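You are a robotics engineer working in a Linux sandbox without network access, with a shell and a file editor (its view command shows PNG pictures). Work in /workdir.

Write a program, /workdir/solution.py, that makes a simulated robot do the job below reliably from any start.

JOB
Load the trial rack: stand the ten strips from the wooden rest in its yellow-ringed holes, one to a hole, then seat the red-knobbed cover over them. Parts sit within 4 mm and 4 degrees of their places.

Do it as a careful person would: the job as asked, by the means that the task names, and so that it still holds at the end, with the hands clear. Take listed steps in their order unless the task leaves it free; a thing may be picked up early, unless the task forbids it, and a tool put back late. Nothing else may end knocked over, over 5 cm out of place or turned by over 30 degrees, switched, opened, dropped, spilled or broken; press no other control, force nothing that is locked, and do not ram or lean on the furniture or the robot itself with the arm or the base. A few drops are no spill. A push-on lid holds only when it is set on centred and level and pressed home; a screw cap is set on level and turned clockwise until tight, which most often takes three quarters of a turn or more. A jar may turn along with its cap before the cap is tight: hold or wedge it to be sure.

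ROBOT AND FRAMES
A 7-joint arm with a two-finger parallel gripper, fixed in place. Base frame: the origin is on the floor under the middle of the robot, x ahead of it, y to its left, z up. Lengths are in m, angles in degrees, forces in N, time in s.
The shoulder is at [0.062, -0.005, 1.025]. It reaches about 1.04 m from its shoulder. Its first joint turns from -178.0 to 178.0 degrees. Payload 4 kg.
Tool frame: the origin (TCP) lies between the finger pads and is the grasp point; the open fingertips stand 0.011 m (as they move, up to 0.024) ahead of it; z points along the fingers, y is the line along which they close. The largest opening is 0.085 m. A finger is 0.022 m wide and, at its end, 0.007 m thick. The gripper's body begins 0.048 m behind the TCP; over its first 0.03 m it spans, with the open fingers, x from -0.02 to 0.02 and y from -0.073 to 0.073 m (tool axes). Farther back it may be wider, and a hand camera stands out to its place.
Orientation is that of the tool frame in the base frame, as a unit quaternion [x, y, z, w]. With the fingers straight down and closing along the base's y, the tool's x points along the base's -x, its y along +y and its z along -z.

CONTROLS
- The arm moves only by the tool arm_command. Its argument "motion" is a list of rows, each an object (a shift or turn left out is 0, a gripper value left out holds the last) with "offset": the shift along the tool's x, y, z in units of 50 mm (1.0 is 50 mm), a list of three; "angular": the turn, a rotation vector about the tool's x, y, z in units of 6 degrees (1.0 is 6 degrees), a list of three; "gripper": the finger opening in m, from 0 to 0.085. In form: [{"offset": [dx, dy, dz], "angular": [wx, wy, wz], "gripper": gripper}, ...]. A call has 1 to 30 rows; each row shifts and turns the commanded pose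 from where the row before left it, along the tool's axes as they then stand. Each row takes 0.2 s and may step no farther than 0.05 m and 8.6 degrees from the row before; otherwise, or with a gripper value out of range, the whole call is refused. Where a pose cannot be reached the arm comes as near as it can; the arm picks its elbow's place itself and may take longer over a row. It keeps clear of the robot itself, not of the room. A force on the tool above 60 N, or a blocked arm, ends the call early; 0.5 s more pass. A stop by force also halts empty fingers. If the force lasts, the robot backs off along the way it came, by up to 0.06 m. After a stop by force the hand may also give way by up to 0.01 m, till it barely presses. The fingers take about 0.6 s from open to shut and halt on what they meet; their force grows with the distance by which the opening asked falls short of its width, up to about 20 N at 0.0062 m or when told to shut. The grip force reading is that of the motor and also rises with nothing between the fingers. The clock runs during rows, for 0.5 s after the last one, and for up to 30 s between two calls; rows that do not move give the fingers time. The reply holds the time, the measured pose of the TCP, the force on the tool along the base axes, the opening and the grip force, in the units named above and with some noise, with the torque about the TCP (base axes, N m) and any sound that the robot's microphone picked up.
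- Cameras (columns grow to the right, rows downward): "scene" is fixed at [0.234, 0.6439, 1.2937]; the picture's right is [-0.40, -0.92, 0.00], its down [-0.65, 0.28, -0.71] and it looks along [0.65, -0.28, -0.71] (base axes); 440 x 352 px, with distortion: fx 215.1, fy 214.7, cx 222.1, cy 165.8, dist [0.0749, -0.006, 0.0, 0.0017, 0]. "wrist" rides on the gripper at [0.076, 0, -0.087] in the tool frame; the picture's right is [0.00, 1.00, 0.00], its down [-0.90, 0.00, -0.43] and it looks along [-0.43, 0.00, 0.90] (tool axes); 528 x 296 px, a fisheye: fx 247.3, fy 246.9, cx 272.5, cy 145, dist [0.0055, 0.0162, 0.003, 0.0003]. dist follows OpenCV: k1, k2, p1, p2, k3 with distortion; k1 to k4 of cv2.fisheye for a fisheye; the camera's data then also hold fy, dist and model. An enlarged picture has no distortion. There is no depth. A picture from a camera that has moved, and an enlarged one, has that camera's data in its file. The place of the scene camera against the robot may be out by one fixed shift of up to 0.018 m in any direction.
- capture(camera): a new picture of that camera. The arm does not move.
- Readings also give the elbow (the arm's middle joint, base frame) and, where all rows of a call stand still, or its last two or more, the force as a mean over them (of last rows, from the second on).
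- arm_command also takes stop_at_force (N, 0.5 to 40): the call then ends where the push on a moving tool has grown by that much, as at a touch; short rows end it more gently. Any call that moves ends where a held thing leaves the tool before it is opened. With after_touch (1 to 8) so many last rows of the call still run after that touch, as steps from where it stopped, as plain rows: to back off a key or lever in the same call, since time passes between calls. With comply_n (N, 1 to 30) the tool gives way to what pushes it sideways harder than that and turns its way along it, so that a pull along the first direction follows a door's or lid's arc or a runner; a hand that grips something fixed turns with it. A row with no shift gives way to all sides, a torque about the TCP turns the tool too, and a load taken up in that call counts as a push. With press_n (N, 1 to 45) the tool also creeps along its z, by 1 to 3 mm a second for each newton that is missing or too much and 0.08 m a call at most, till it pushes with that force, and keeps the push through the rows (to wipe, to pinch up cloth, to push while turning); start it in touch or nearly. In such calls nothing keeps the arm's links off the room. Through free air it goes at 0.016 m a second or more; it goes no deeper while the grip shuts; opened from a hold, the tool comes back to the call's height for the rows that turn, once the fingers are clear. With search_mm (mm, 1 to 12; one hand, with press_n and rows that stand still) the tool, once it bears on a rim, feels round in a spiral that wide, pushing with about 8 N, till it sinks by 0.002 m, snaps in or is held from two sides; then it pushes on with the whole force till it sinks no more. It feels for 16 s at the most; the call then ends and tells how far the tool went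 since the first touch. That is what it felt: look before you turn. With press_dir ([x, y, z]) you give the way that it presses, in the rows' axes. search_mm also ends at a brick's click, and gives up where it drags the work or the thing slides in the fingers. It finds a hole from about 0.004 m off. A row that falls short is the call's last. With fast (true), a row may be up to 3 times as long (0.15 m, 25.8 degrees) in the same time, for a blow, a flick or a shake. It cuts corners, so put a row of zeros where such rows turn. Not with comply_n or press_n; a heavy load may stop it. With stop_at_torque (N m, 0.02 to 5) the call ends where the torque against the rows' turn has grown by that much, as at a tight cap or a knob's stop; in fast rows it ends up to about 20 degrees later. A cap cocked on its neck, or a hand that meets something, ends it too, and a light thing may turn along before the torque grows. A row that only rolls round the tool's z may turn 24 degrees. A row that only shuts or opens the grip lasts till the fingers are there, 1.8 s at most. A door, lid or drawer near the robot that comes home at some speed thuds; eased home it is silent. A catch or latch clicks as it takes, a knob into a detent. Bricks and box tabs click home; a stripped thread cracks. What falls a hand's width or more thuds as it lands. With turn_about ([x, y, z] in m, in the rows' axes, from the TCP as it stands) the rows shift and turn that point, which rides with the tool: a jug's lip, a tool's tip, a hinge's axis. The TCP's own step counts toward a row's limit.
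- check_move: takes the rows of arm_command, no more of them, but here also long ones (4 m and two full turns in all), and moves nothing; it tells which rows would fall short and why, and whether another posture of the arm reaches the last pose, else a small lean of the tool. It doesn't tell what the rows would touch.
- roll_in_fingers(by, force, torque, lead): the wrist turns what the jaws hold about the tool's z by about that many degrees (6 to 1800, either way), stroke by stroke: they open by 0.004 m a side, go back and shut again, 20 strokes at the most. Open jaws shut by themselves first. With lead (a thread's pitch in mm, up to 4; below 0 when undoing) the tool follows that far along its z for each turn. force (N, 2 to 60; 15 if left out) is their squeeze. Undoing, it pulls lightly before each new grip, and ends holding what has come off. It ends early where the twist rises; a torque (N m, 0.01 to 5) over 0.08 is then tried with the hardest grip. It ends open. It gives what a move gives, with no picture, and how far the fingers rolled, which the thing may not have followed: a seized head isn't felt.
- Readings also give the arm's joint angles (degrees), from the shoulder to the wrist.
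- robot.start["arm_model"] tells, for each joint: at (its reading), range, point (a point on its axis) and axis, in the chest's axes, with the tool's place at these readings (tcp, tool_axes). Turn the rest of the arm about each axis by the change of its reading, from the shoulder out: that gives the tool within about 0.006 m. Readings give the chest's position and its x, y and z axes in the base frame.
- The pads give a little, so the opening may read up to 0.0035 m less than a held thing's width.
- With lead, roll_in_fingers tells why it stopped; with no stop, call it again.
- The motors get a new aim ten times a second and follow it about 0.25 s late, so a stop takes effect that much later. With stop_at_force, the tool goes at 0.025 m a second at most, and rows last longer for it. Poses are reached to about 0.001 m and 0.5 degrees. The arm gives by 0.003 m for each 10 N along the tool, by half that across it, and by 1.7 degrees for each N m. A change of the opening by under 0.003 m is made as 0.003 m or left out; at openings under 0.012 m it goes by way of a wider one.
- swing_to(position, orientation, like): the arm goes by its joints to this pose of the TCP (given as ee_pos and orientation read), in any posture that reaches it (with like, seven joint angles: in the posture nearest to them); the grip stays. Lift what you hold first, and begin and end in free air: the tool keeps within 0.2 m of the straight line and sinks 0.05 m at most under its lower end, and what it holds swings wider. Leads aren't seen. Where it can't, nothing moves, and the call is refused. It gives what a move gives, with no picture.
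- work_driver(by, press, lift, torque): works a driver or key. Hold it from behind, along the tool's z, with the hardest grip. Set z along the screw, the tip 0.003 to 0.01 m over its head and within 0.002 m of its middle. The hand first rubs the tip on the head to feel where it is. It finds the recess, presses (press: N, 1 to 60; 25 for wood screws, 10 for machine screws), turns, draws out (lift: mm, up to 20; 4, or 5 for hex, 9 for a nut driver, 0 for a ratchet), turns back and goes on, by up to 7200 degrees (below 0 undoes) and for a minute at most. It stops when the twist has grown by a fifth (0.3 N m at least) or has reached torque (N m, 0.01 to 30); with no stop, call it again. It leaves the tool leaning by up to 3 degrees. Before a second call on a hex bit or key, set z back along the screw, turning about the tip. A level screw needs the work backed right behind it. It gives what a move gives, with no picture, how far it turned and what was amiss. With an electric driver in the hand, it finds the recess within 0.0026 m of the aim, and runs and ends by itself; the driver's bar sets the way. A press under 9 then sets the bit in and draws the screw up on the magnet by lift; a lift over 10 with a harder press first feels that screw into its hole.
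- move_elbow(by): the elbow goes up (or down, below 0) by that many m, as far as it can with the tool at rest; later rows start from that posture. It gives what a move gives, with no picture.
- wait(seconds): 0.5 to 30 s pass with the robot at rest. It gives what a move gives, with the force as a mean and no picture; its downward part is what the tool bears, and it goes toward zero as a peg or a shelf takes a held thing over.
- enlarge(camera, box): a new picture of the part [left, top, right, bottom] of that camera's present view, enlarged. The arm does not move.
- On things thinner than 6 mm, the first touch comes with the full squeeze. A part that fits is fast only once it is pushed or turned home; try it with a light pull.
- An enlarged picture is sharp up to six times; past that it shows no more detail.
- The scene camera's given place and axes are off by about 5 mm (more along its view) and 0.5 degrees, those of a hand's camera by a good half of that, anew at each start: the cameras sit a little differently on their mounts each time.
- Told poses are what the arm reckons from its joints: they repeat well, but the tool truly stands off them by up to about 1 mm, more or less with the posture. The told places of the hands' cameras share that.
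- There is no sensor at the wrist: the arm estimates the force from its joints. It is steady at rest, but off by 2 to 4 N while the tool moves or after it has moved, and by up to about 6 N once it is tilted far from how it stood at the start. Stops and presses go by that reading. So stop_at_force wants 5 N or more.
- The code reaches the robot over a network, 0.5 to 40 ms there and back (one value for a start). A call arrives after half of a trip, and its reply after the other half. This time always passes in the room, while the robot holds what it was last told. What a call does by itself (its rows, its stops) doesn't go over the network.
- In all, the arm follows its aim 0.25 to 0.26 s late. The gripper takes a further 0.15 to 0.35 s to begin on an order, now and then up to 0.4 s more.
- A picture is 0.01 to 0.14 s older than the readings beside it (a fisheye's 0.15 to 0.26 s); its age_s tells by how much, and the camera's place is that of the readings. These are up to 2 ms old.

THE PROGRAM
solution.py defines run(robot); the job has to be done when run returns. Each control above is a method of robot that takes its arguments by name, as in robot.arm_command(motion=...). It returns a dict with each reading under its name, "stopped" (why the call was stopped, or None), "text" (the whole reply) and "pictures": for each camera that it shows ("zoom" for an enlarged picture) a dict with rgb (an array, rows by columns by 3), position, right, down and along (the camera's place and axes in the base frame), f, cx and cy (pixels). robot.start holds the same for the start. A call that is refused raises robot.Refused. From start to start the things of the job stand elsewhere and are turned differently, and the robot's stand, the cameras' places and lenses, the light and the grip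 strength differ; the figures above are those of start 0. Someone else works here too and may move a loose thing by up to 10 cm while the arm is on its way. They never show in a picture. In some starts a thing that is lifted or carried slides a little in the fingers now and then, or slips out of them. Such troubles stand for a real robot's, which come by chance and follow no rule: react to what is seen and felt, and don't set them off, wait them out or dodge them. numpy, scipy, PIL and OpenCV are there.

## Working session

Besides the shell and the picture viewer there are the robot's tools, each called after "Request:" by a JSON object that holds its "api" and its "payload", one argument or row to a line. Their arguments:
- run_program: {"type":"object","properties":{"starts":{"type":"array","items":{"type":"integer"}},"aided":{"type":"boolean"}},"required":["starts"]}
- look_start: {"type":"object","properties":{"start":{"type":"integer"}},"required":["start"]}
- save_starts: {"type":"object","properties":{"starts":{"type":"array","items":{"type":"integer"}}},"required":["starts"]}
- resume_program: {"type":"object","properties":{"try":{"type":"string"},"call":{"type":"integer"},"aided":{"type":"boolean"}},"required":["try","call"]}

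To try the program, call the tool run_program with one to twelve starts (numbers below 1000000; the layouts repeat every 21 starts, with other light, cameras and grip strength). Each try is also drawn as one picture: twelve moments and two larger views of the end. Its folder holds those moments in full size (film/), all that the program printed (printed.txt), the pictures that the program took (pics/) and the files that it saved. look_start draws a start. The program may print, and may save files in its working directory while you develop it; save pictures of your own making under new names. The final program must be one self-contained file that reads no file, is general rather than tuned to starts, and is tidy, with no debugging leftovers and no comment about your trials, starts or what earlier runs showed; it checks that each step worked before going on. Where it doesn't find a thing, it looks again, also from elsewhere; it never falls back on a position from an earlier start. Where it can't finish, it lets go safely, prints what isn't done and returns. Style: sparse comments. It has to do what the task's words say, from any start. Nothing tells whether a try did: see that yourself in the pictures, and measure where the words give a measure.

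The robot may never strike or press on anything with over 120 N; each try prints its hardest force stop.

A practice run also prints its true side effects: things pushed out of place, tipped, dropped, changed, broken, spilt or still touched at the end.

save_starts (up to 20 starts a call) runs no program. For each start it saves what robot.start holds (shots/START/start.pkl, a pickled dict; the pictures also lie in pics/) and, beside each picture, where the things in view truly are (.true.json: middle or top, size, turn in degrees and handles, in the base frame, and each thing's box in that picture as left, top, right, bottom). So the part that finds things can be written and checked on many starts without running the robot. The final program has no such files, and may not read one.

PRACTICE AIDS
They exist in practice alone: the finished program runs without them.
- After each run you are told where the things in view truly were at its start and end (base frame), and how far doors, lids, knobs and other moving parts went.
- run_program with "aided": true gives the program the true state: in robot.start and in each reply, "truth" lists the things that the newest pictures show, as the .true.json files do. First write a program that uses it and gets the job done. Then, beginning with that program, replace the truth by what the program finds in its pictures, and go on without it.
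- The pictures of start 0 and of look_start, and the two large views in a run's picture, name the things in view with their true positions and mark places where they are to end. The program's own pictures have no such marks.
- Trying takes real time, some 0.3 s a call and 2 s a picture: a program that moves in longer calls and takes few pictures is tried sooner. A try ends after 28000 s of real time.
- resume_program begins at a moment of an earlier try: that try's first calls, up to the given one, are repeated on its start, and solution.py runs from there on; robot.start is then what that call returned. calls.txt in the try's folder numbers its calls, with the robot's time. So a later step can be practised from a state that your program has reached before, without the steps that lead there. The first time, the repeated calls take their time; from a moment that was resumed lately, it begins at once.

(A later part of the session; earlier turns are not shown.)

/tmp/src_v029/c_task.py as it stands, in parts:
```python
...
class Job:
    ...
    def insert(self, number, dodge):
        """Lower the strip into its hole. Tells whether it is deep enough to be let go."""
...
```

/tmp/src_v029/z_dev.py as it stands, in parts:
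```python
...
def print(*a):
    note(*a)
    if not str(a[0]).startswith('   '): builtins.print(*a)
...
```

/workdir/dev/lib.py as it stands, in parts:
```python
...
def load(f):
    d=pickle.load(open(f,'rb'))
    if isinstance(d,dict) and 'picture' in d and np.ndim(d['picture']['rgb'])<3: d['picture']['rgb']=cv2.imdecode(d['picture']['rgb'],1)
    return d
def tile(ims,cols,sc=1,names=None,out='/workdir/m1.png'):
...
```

```bash
cd /workdir && cat > /tmp/t.py <<'E'
import sys; sys.path.insert(0,'/workdir/dev')
from lib import *
sel={148:236,149:233,150:229,151:235,152:260,153:240,154:264,155:229,156:229,157:229,158:228,159:232}
ims=[];names=[]
for s,n in sel.items():
    im=cv2.imread(f'/workdir/runs/029_start{s}/pics/{n:03d}_zoom.png')[...,::-1]
    print(s,im.shape)
    h,w=im.shape[:2]
    c=im[int(h*.25):int(h*.75),int(w*.25):int(w*.75)]
    c=cv2.resize(c,(480,int(480*c.shape[0]/c.shape[1])),interpolation=cv2.INTER_CUBIC)
    ims.append(c);names.append(s)
tile(ims[:6],3,1,names[:6],'/workdir/m1.png')
tile(ims[6:],3,1,names[6:],'/workdir/m2.png')
E
python3 /tmp/t.py
```

```text
148 (528, 528, 3)
149 (528, 528, 3)
150 (528, 528, 3)
151 (528, 528, 3)
152 (528, 528, 3)
153 (528, 528, 3)
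154 (528, 528, 3)
155 (528, 528, 3)
156 (528, 528, 3)
157 (528, 528, 3)
158 (528, 528, 3)
159 (528, 528, 3)
```

View /workdir/m1.png

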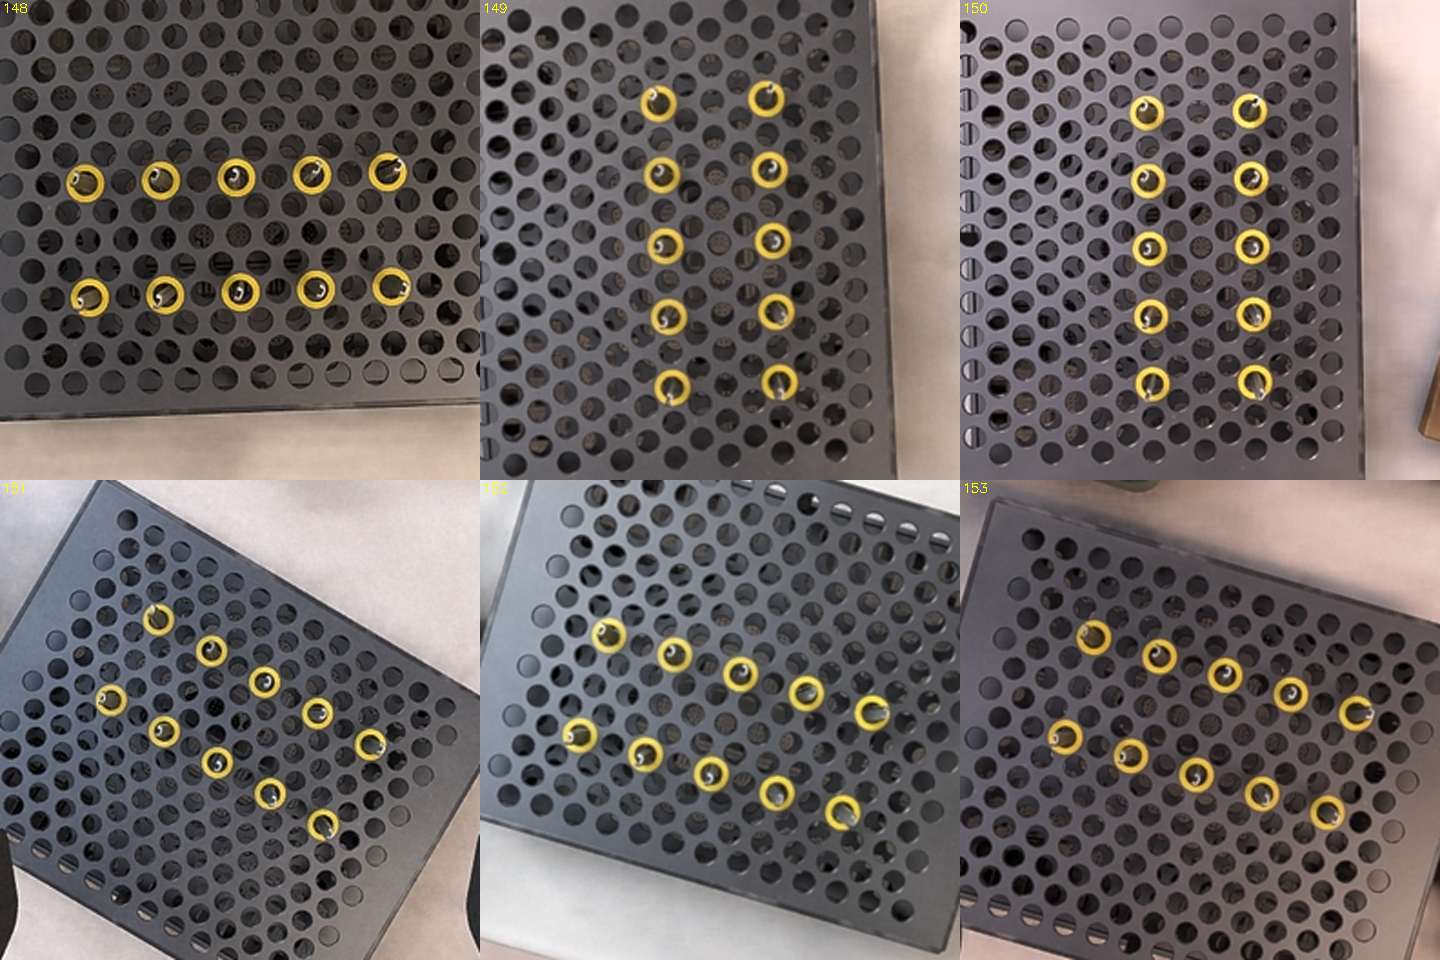

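View /workdir/m2.png

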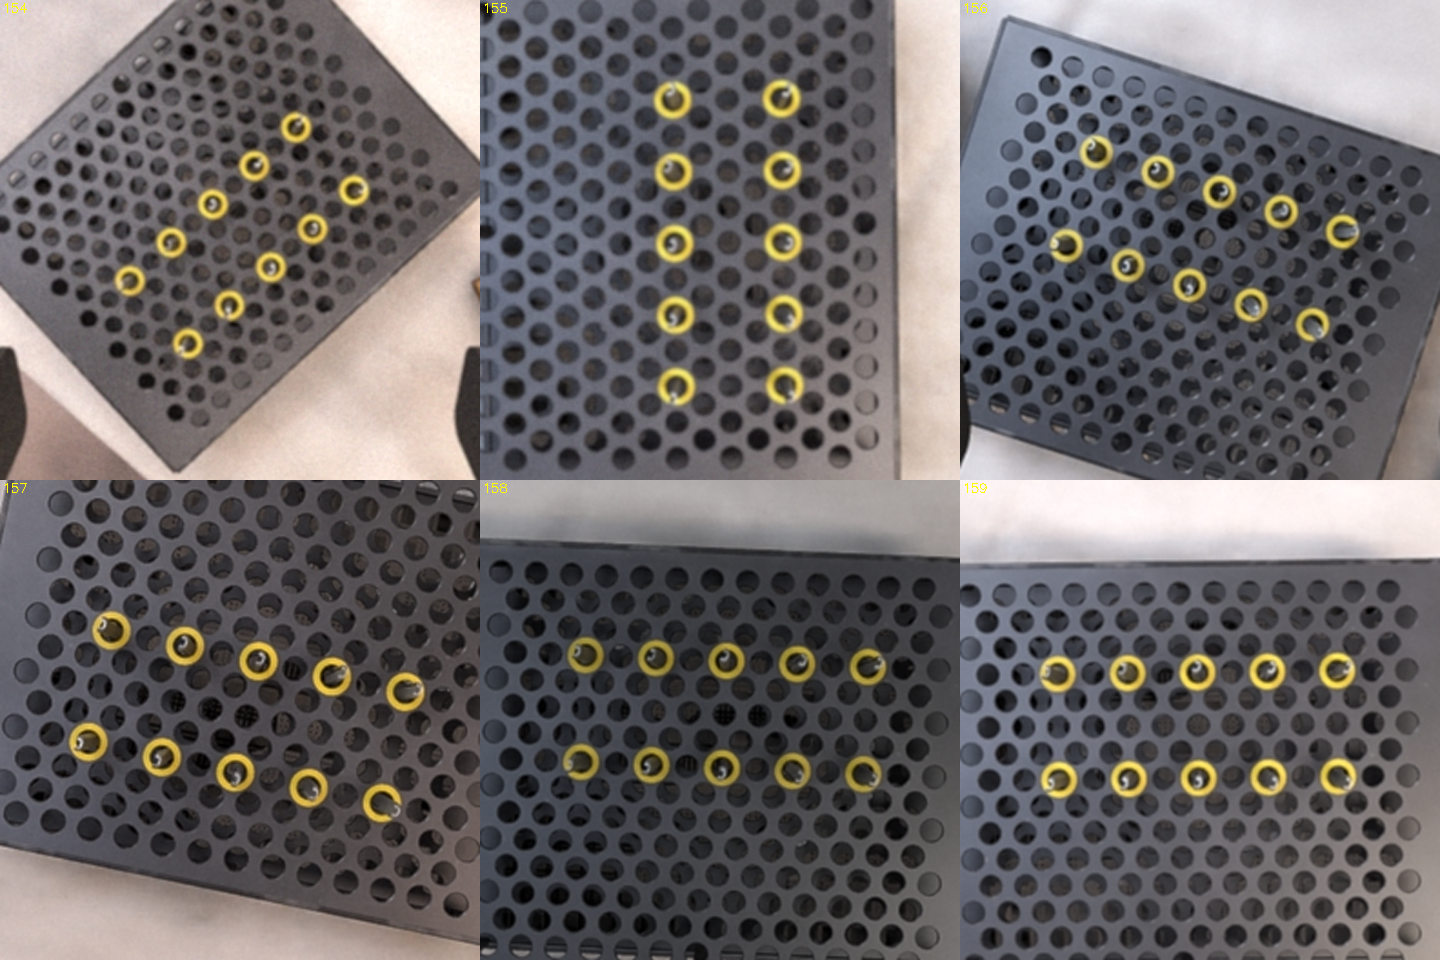

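```bash
cd /workdir && cat > /tmp/t.py <<'E'
import sys; sys.path.insert(0,'/workdir/dev')
from lib import *
import os
for s,lo,out in ((152,211,'m1'),(154,227,'m2')):
    fs=[f for f in sorted(glob.glob(f'/workdir/runs/029_start{s}/pics/*.png')) if int(os.path.basename(f)[:3])>=lo]
    ims=[]
    for f in fs:
        im=cv2.imread(f)[...,::-1]
        k=360/max(im.shape[:2])
        ims.append(cv2.resize(im,None,fx=k,fy=k,interpolation=cv2.INTER_AREA))
    tile(ims,4,1,[os.path.basename(f)[:-4] for f in fs],f'/workdir/{out}.png')
E
python3 /tmp/t.py; sed -n 228,292p runs/029_start152/calls.txt | awk '{printf "%s:%s:%s ",$1,$2,$4}'; echo; echo; sed -n 232,296p runs/029_start154/calls.txt | awk '{printf "%s:%s:%s ",$1,$2,$4}'
```

```text
228:508.8:capture 229:509.8:arm_command 230:511.9:arm_command 231:513.7:arm_command 232:515.2:arm_command 233:516.6:arm_command 234:518.3:arm_command 235:520.0:arm_command 236:521.4:arm_command 237:522.5:arm_command 238:522.5:capture 239:523.5:arm_command 240:526.4:arm_command 241:527.5:arm_command 242:527.6:capture 243:528.5:arm_command 244:531.8:arm_command 245:533.8:arm_command 246:535.5:arm_command 247:537.5:arm_command 248:539.4:swing_to 249:541.3:arm_command 250:541.3:enlarge 

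232:456.8:arm_command 233:458.4:arm_command 234:459.6:arm_command 235:461.5:arm_command 236:463.6:arm_command 237:464.8:arm_command 238:465.9:arm_command 239:465.9:capture 240:466.8:arm_command 241:469.7:arm_command 242:470.8:arm_command 243:470.8:capture 244:471.8:arm_command 245:475.3:arm_command 246:477.2:arm_command 247:478.9:arm_command 248:480.9:arm_command 249:482.2:swing_to 250:484.1:arm_command 251:484.1:enlarge 
```

View /workdir/m1.png

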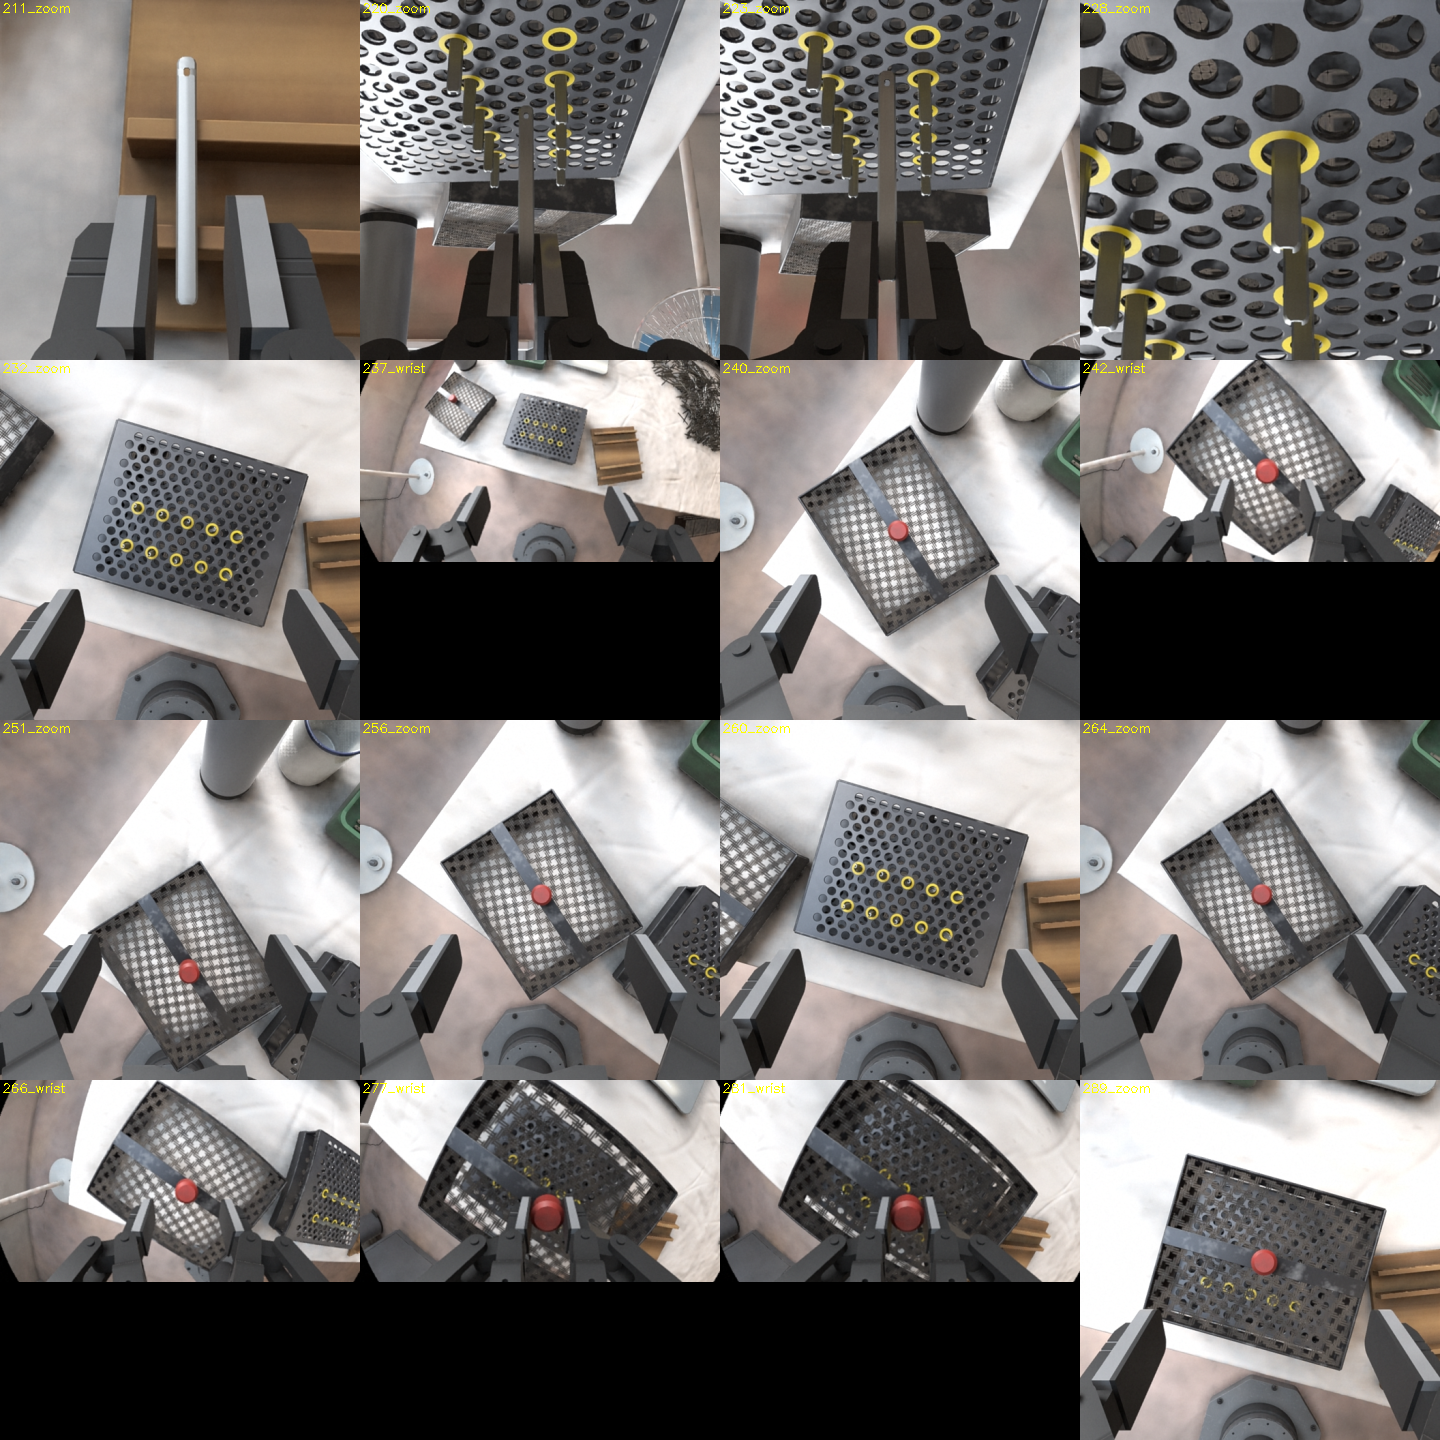

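View /workdir/m2.png

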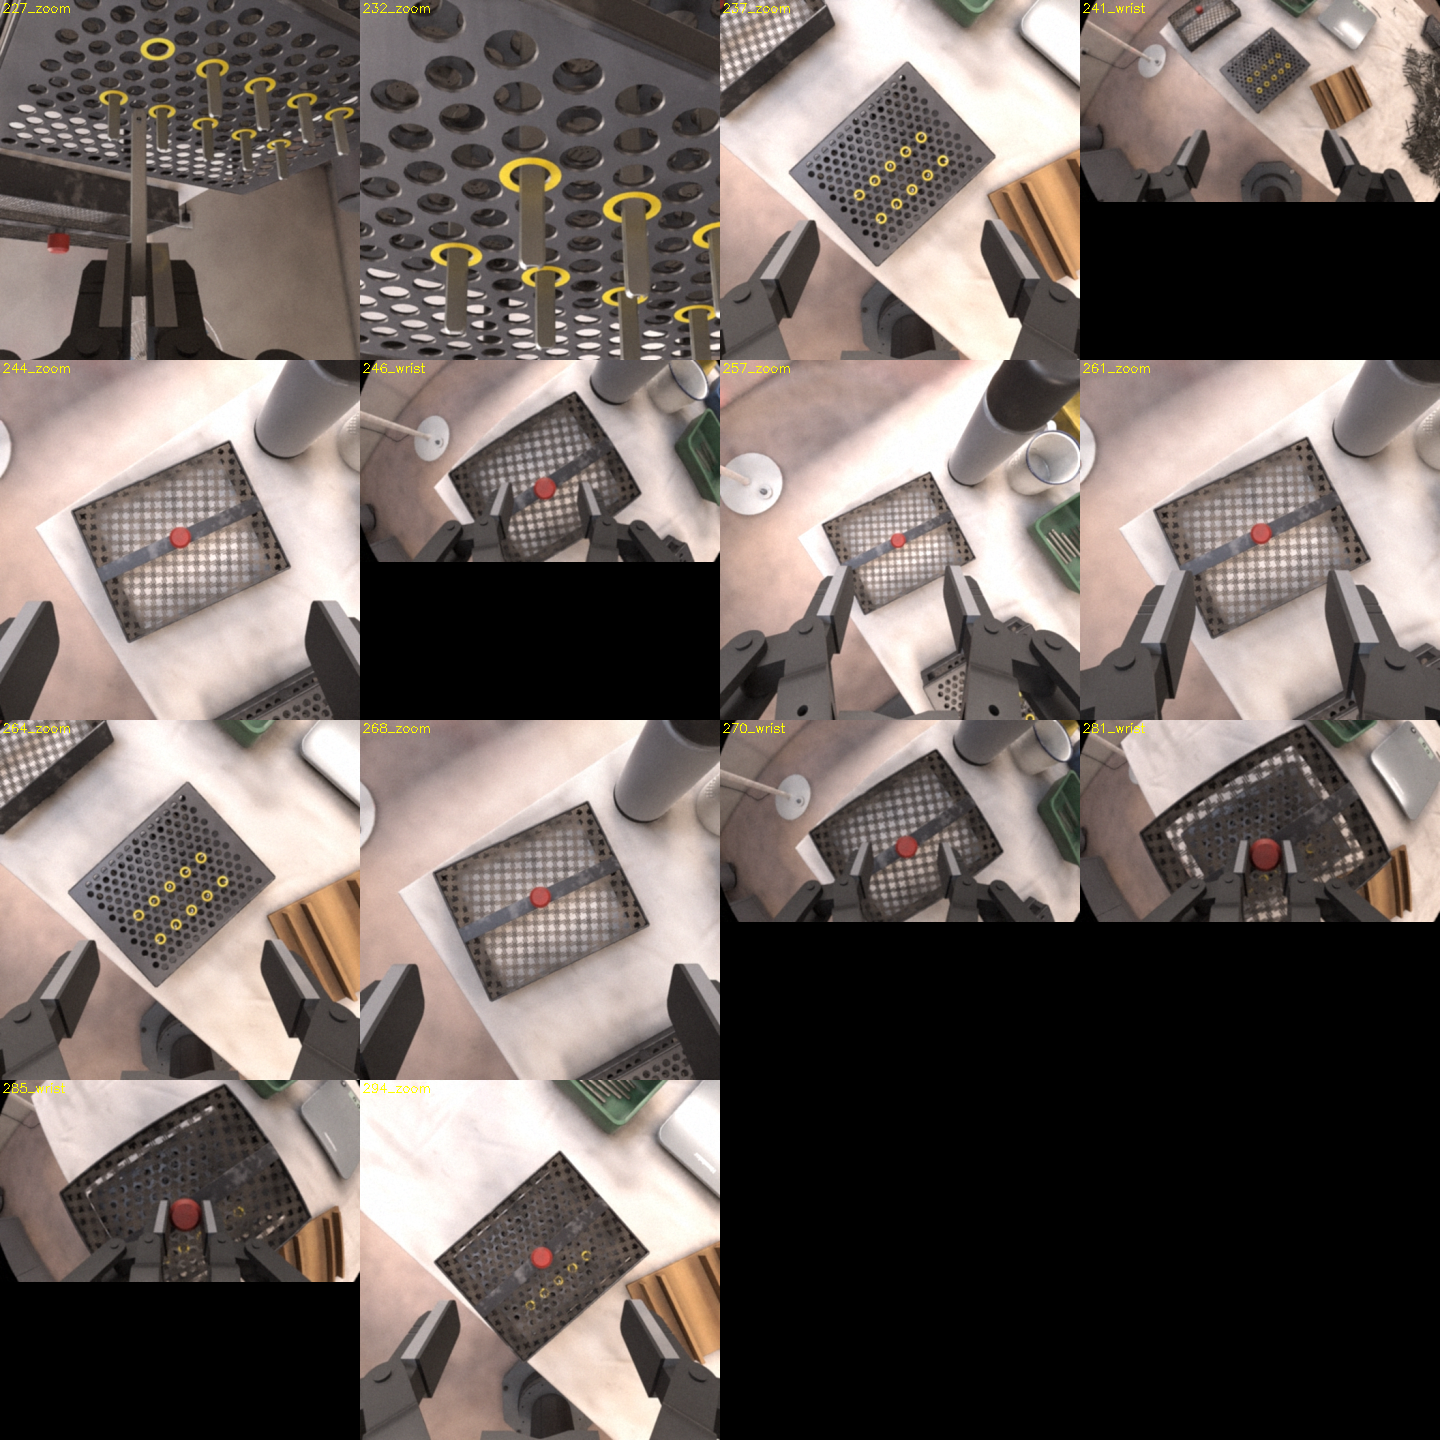

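```bash
cd /workdir && sed -n 200,222p runs/029_start152/calls.txt | awk '{printf "%s:%s:%s ",$1,$2,$4}'; echo; echo; sed -n 203,226p runs/029_start154/calls.txt | awk '{printf "%s:%s:%s ",$1,$2,$4}'; echo; echo;  tail -26 runs/029_start155/calls.txt | awk '{printf "%s:%s:%s ",$1,$2,$4}'; echo; ls runs/029_start152/film runs/029_start154/film; python3 - <<'E'
import json
for s,ns in ((152,['240_zoom','242_wrist','251_zoom','256_zoom']),(154,['244_zoom','246_wrist','257_zoom','261_zoom'])):
    for n in ns:
        j=json.load(open(f'/workdir/runs/029_start{s}/pics/{n}.json'))
        print(s,n,j.get('position'),j.get('along'),[k for k in j if k not in('position','along','right','down')])
E
cat src/a_core.py | sed -n '/^class Arm/,$p'
```

```text
200:469.4:capture 201:473.6:swing_to 202:475.7:arm_command 203:475.7:enlarge 204:477.8:arm_command 205:477.9:capture 206:478.8:arm_command 207:480.9:arm_command 208:482.3:arm_command 209:483.6:arm_command 210:485.3:arm_command 211:486.9:arm_command 212:488.6:swing_to 213:490.8:arm_command 214:490.8:enlarge 215:492.4:arm_command 216:494.6:swing_to 217:496.8:arm_command 218:496.8:enlarge 219:497.8:arm_command 220:499.4:swing_to 221:500.9:arm_command 222:501.0:enlarge 

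203:412.6:swing_to 204:414.1:arm_command 205:414.2:capture 206:417.8:arm_command 207:417.8:enlarge 208:420.7:arm_command 209:420.7:capture 210:421.7:arm_command 211:423.8:arm_command 212:425.8:arm_command 213:427.0:arm_command 214:428.3:arm_command 215:430.0:arm_command 216:431.1:arm_command 217:434.6:arm_command 218:434.6:enlarge 219:436.1:arm_command 220:436.9:arm_command 221:436.9:enlarge 222:441.7:swing_to 223:443.2:arm_command 224:443.2:enlarge 225:444.9:arm_command 226:447.9:arm_command 

195:405.8:arm_command 196:405.8:enlarge 197:407.8:arm_command 198:407.8:capture 199:408.9:arm_command 200:411.0:arm_command 201:413.1:arm_command 202:414.6:arm_command 203:415.9:arm_command 204:417.6:arm_command 205:419.3:arm_command 206:420.4:arm_command 207:421.6:arm_command 208:421.6:capture 209:422.5:arm_command 210:425.4:arm_command 211:426.5:arm_command 212:426.5:capture 213:427.5:arm_command 214:431.0:arm_command 215:432.7:arm_command 216:434.4:arm_command 217:436.4:arm_command 218:438.3:swing_to 219:440.2:arm_command 220:440.2:enlarge 
runs/029_start152/film:
00_0s.png
01_25s.png
02_56s.png
03_83s.png
04_116s.png
05_147s.png
06_191s.png
07_231s.png
08_307s.png
09_375s.png
10_468s.png
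11_541s.png

runs/029_start154/film:
00_0s.png
01_32s.png
02_55s.png
03_85s.png
04_120s.png
05_144s.png
06_184s.png
07_218s.png
08_275s.png
09_344s.png
10_407s.png
11_484s.png
152 240_zoom [0.6954, 0.4674, 1.0803] [-0.0081, -0.0034, -1.0] ['f', 'cx', 'cy', 'age_s']
152 242_wrist [0.7364, 0.4926, 0.9841] [-0.1636, -0.0752, -0.9837] ['f', 'cx', 'cy', 'fy', 'dist', 'model', 'age_s']
152 251_zoom [0.697, 0.4738, 1.0793] [-0.0056, -0.0045, -1.0] ['f', 'cx', 'cy', 'age_s']
152 256_zoom [0.6301, 0.4132, 1.0799] [-0.0057, -0.0053, -1.0] ['f', 'cx', 'cy', 'age_s']
154 244_zoom [0.7533, -0.4642, 1.2036] [0.0709, -0.0472, -0.9964] ['f', 'cx', 'cy', 'age_s']
154 246_wrist [0.7906, -0.4885, 0.9973] [0.0583, -0.0586, -0.9966] ['f', 'cx', 'cy', 'fy', 'dist', 'model', 'age_s']
154 257_zoom [0.7631, -0.4693, 1.1841] [0.0769, -0.0488, -0.9958] ['f', 'cx', 'cy', 'age_s']
154 261_zoom [0.76, -0.4671, 1.1962] [0.0851, -0.0513, -0.995] ['f', 'cx', 'cy', 'age_s']
class Arm:
    """Moves in base coordinates; p and R follow the pose that the robot was last told."""

    def __init__(self, robot):
        self.robot = robot
        self.kinematics = Kinematics(robot.start)
        self.reading = robot.start
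        self.p, self.R = self.pose

    @property
    def pose(self):
        return np.array(self.reading['ee_pos']), Rotation.from_quat(self.reading['orientation']).as_matrix()

    @property
    def gap(self):
        return self.reading['finger_gap']

    def _rows(self, p, R, step, turn=7):
        """Rows from the pose last told to this one, which takes its place."""
        shift = p - self.p
        rotation = Rotation.from_matrix(self.R.T @ R).as_rotvec()
        n = int(max(1, np.ceil(np.linalg.norm(shift) / step), np.ceil(np.degrees(np.linalg.norm(rotation)) / turn)))
        axes = [self.R @ Rotation.from_rotvec(rotation * i / n).as_matrix() for i in range(n)]
        self.p, self.R = p, R
        return [{'offset': (a.T @ shift / n / 0.05).tolist(), 'angular': (np.degrees(rotation) / n / 6).tolist()}
                for a in axes]

    def _send(self, rows, **options):
        for i in range(0, len(rows), 30):
            self.reading = self.robot.arm_command(motion=rows[i:i + 30], **options)
            if self.reading['stopped'] or 'out of reach' in self.reading['text']:
                note('   stopped:', self.reading['stopped'], self.reading['text'][:90].replace('\n', ' '))  # DEV
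                self.p, self.R = self.pose
                return False
        return True

    def _arrived(self):
        p, R = self.pose
        return np.linalg.norm(p - self.p) < 2.5 * MM and angle_between(R, self.R) < 1.2

    def move(self, p, R=None, step=0.035, turn=7, grip=None, settle=1):
        """Straight line through free air, then so many rows at rest. Tells whether the tool got there."""
        R = self.R if R is None else R
        for _ in range(2):
            rows = self._rows(p, R, step, turn) + [{}] * settle
            if grip is not None:
                rows[0]['gripper'] = grip
            if not self._send(rows):
                return False
            if self._arrived():
                return True
            note('   not arrived', np.round((self.pose[0] - p) / MM, 1), angle_between(self.pose[1], R))  # DEV
            self.p, self.R = self.pose
        return False

    def feel(self, legs, force):
        """Straight legs, each a place and its step, that end early at a touch. Tells whether they ran to their end."""
        return self._send([row for p, step in legs for row in self._rows(p, self.R, step)], stop_at_force=force)

    def rise_to(self, z, **options):
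        if self.p[2] >= z - MM:
            return True
        return self.move(np.r_[self.p[:2], z], **options)

    def grip(self, gap):
        self._send([{'gripper': gap}])

    def swing(self, p, R):
        q, _ = self.kinematics.solve([(p, R)])
        try:
            self.reading = self.robot.swing_to(position=p.tolist(), like=q[0].tolist(),
                                               orientation=Rotation.from_matrix(R).as_quat().tolist())
        except self.robot.Refused:
            return self.move(p, R)
        self.p, self.R = p, R
        if self.reading['stopped'] or not self._arrived():
            self.p, self.R = self.pose
            return self.move(p, R)
        return True

    def travel(self, p, R, height, grip=None):
        """Up to that height, across by the joints, and straight down."""
        self.rise_to(height)
        above = np.r_[p[:2], max(p[2], height)]
        return self.swing(above, R) and self.move(p, R, grip=grip, settle=SETTLE)


class View:
    """A picture and its camera; mount is the wrist camera's shift and turn from its told place."""

    def __init__(self, picture, mount=np.zeros(6)):
        self.picture = picture
        axes = np.column_stack([picture[k] for k in ('right', 'down', 'along')])
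        self.origin = picture['position'] + axes @ mount[:3]
        self.axes = axes @ Rotation.from_rotvec(mount[3:]).as_matrix()

    @cached_property
    def rgb(self):
        return np.asarray(self.picture['rgb'], np.float32)

    @cached_property
    def grey(self):
        return self.rgb.mean(2)

    def project(self, points):
        return project(self.picture, (points - self.origin) @ self.axes)

    def sample(self, image, points):
        """Values of an image of this view at 3-d points; nan where they are out of sight."""
        u, v = np.moveaxis(self.project(points), -1, 0)
        if image.ndim == 3:
            return np.stack([self.sample(image[..., c], points) for c in range(image.shape[2])], -1)
        return ndimage.map_coordinates(image, [v, u], order=1, cval=np.nan)


def project(picture, local):
    x, y, z = np.moveaxis(local, -1, 0)
    r = np.hypot(x, y) + 1e-12
    model = picture.get('model')
    if model == 'fisheye':
        t = np.arctan2(r, z)
        scale = t * np.polyval([*picture['dist'][::-1], 1], t**2) / r
    else:
        scale = 1 / np.maximum(z, 1e-6)
        if model:
            scale = scale * np.polyval([*picture['dist'][1::-1], 1], np.minimum(r * scale, 2.5)**2)
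    return np.stack([picture['cx'] + picture['f'] * scale * x,
                     picture['cy'] + picture.get('fy', picture['f']) * scale * y], -1)


class Eye:
    """The wrist camera."""

    def __init__(self, arm):
        self.arm = arm
        self.mount = np.zeros(6)
        self.lens = arm.robot.start['pictures']['wrist']
        p, R = arm.pose
        first = View(self.lens)
        self.offset, self.axes = R.T @ (first.origin - p), R.T @ first.axes

    def wide(self):
        return View(self.arm.robot.capture(camera='wrist')['pictures']['wrist'], self.mount)

    def close(self, points, border=6):
        """An enlarged picture that holds these points."""
        p, R = self.arm.pose
        uv = project(self.lens, ((np.array(points) - p) @ R - self.offset) @ self.axes)
        height, width = self.lens['rgb'].shape[:2]
        half = int(np.clip(np.ptp(uv, axis=0).max() / 2 + border, 44, height // 2))
        u, v = np.clip((uv.min(0) + uv.max(0)) / 2, half, [width - half, height - half]).astype(int).tolist()
        reply = self.arm.robot.enlarge(camera='wrist', box=[u - half, v - half, u + half, v + half])
        return View(reply['pictures']['zoom'], self.mount)


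def looking_at(point, heading, lean, distance):
    R = attitude(heading, lean)
    return point - R @ (SIGHT * distance + LENS), R
```

```bash
cd /workdir && cmp solution.py runs/029_start148/solution.py && echo same
```

```text
same
```

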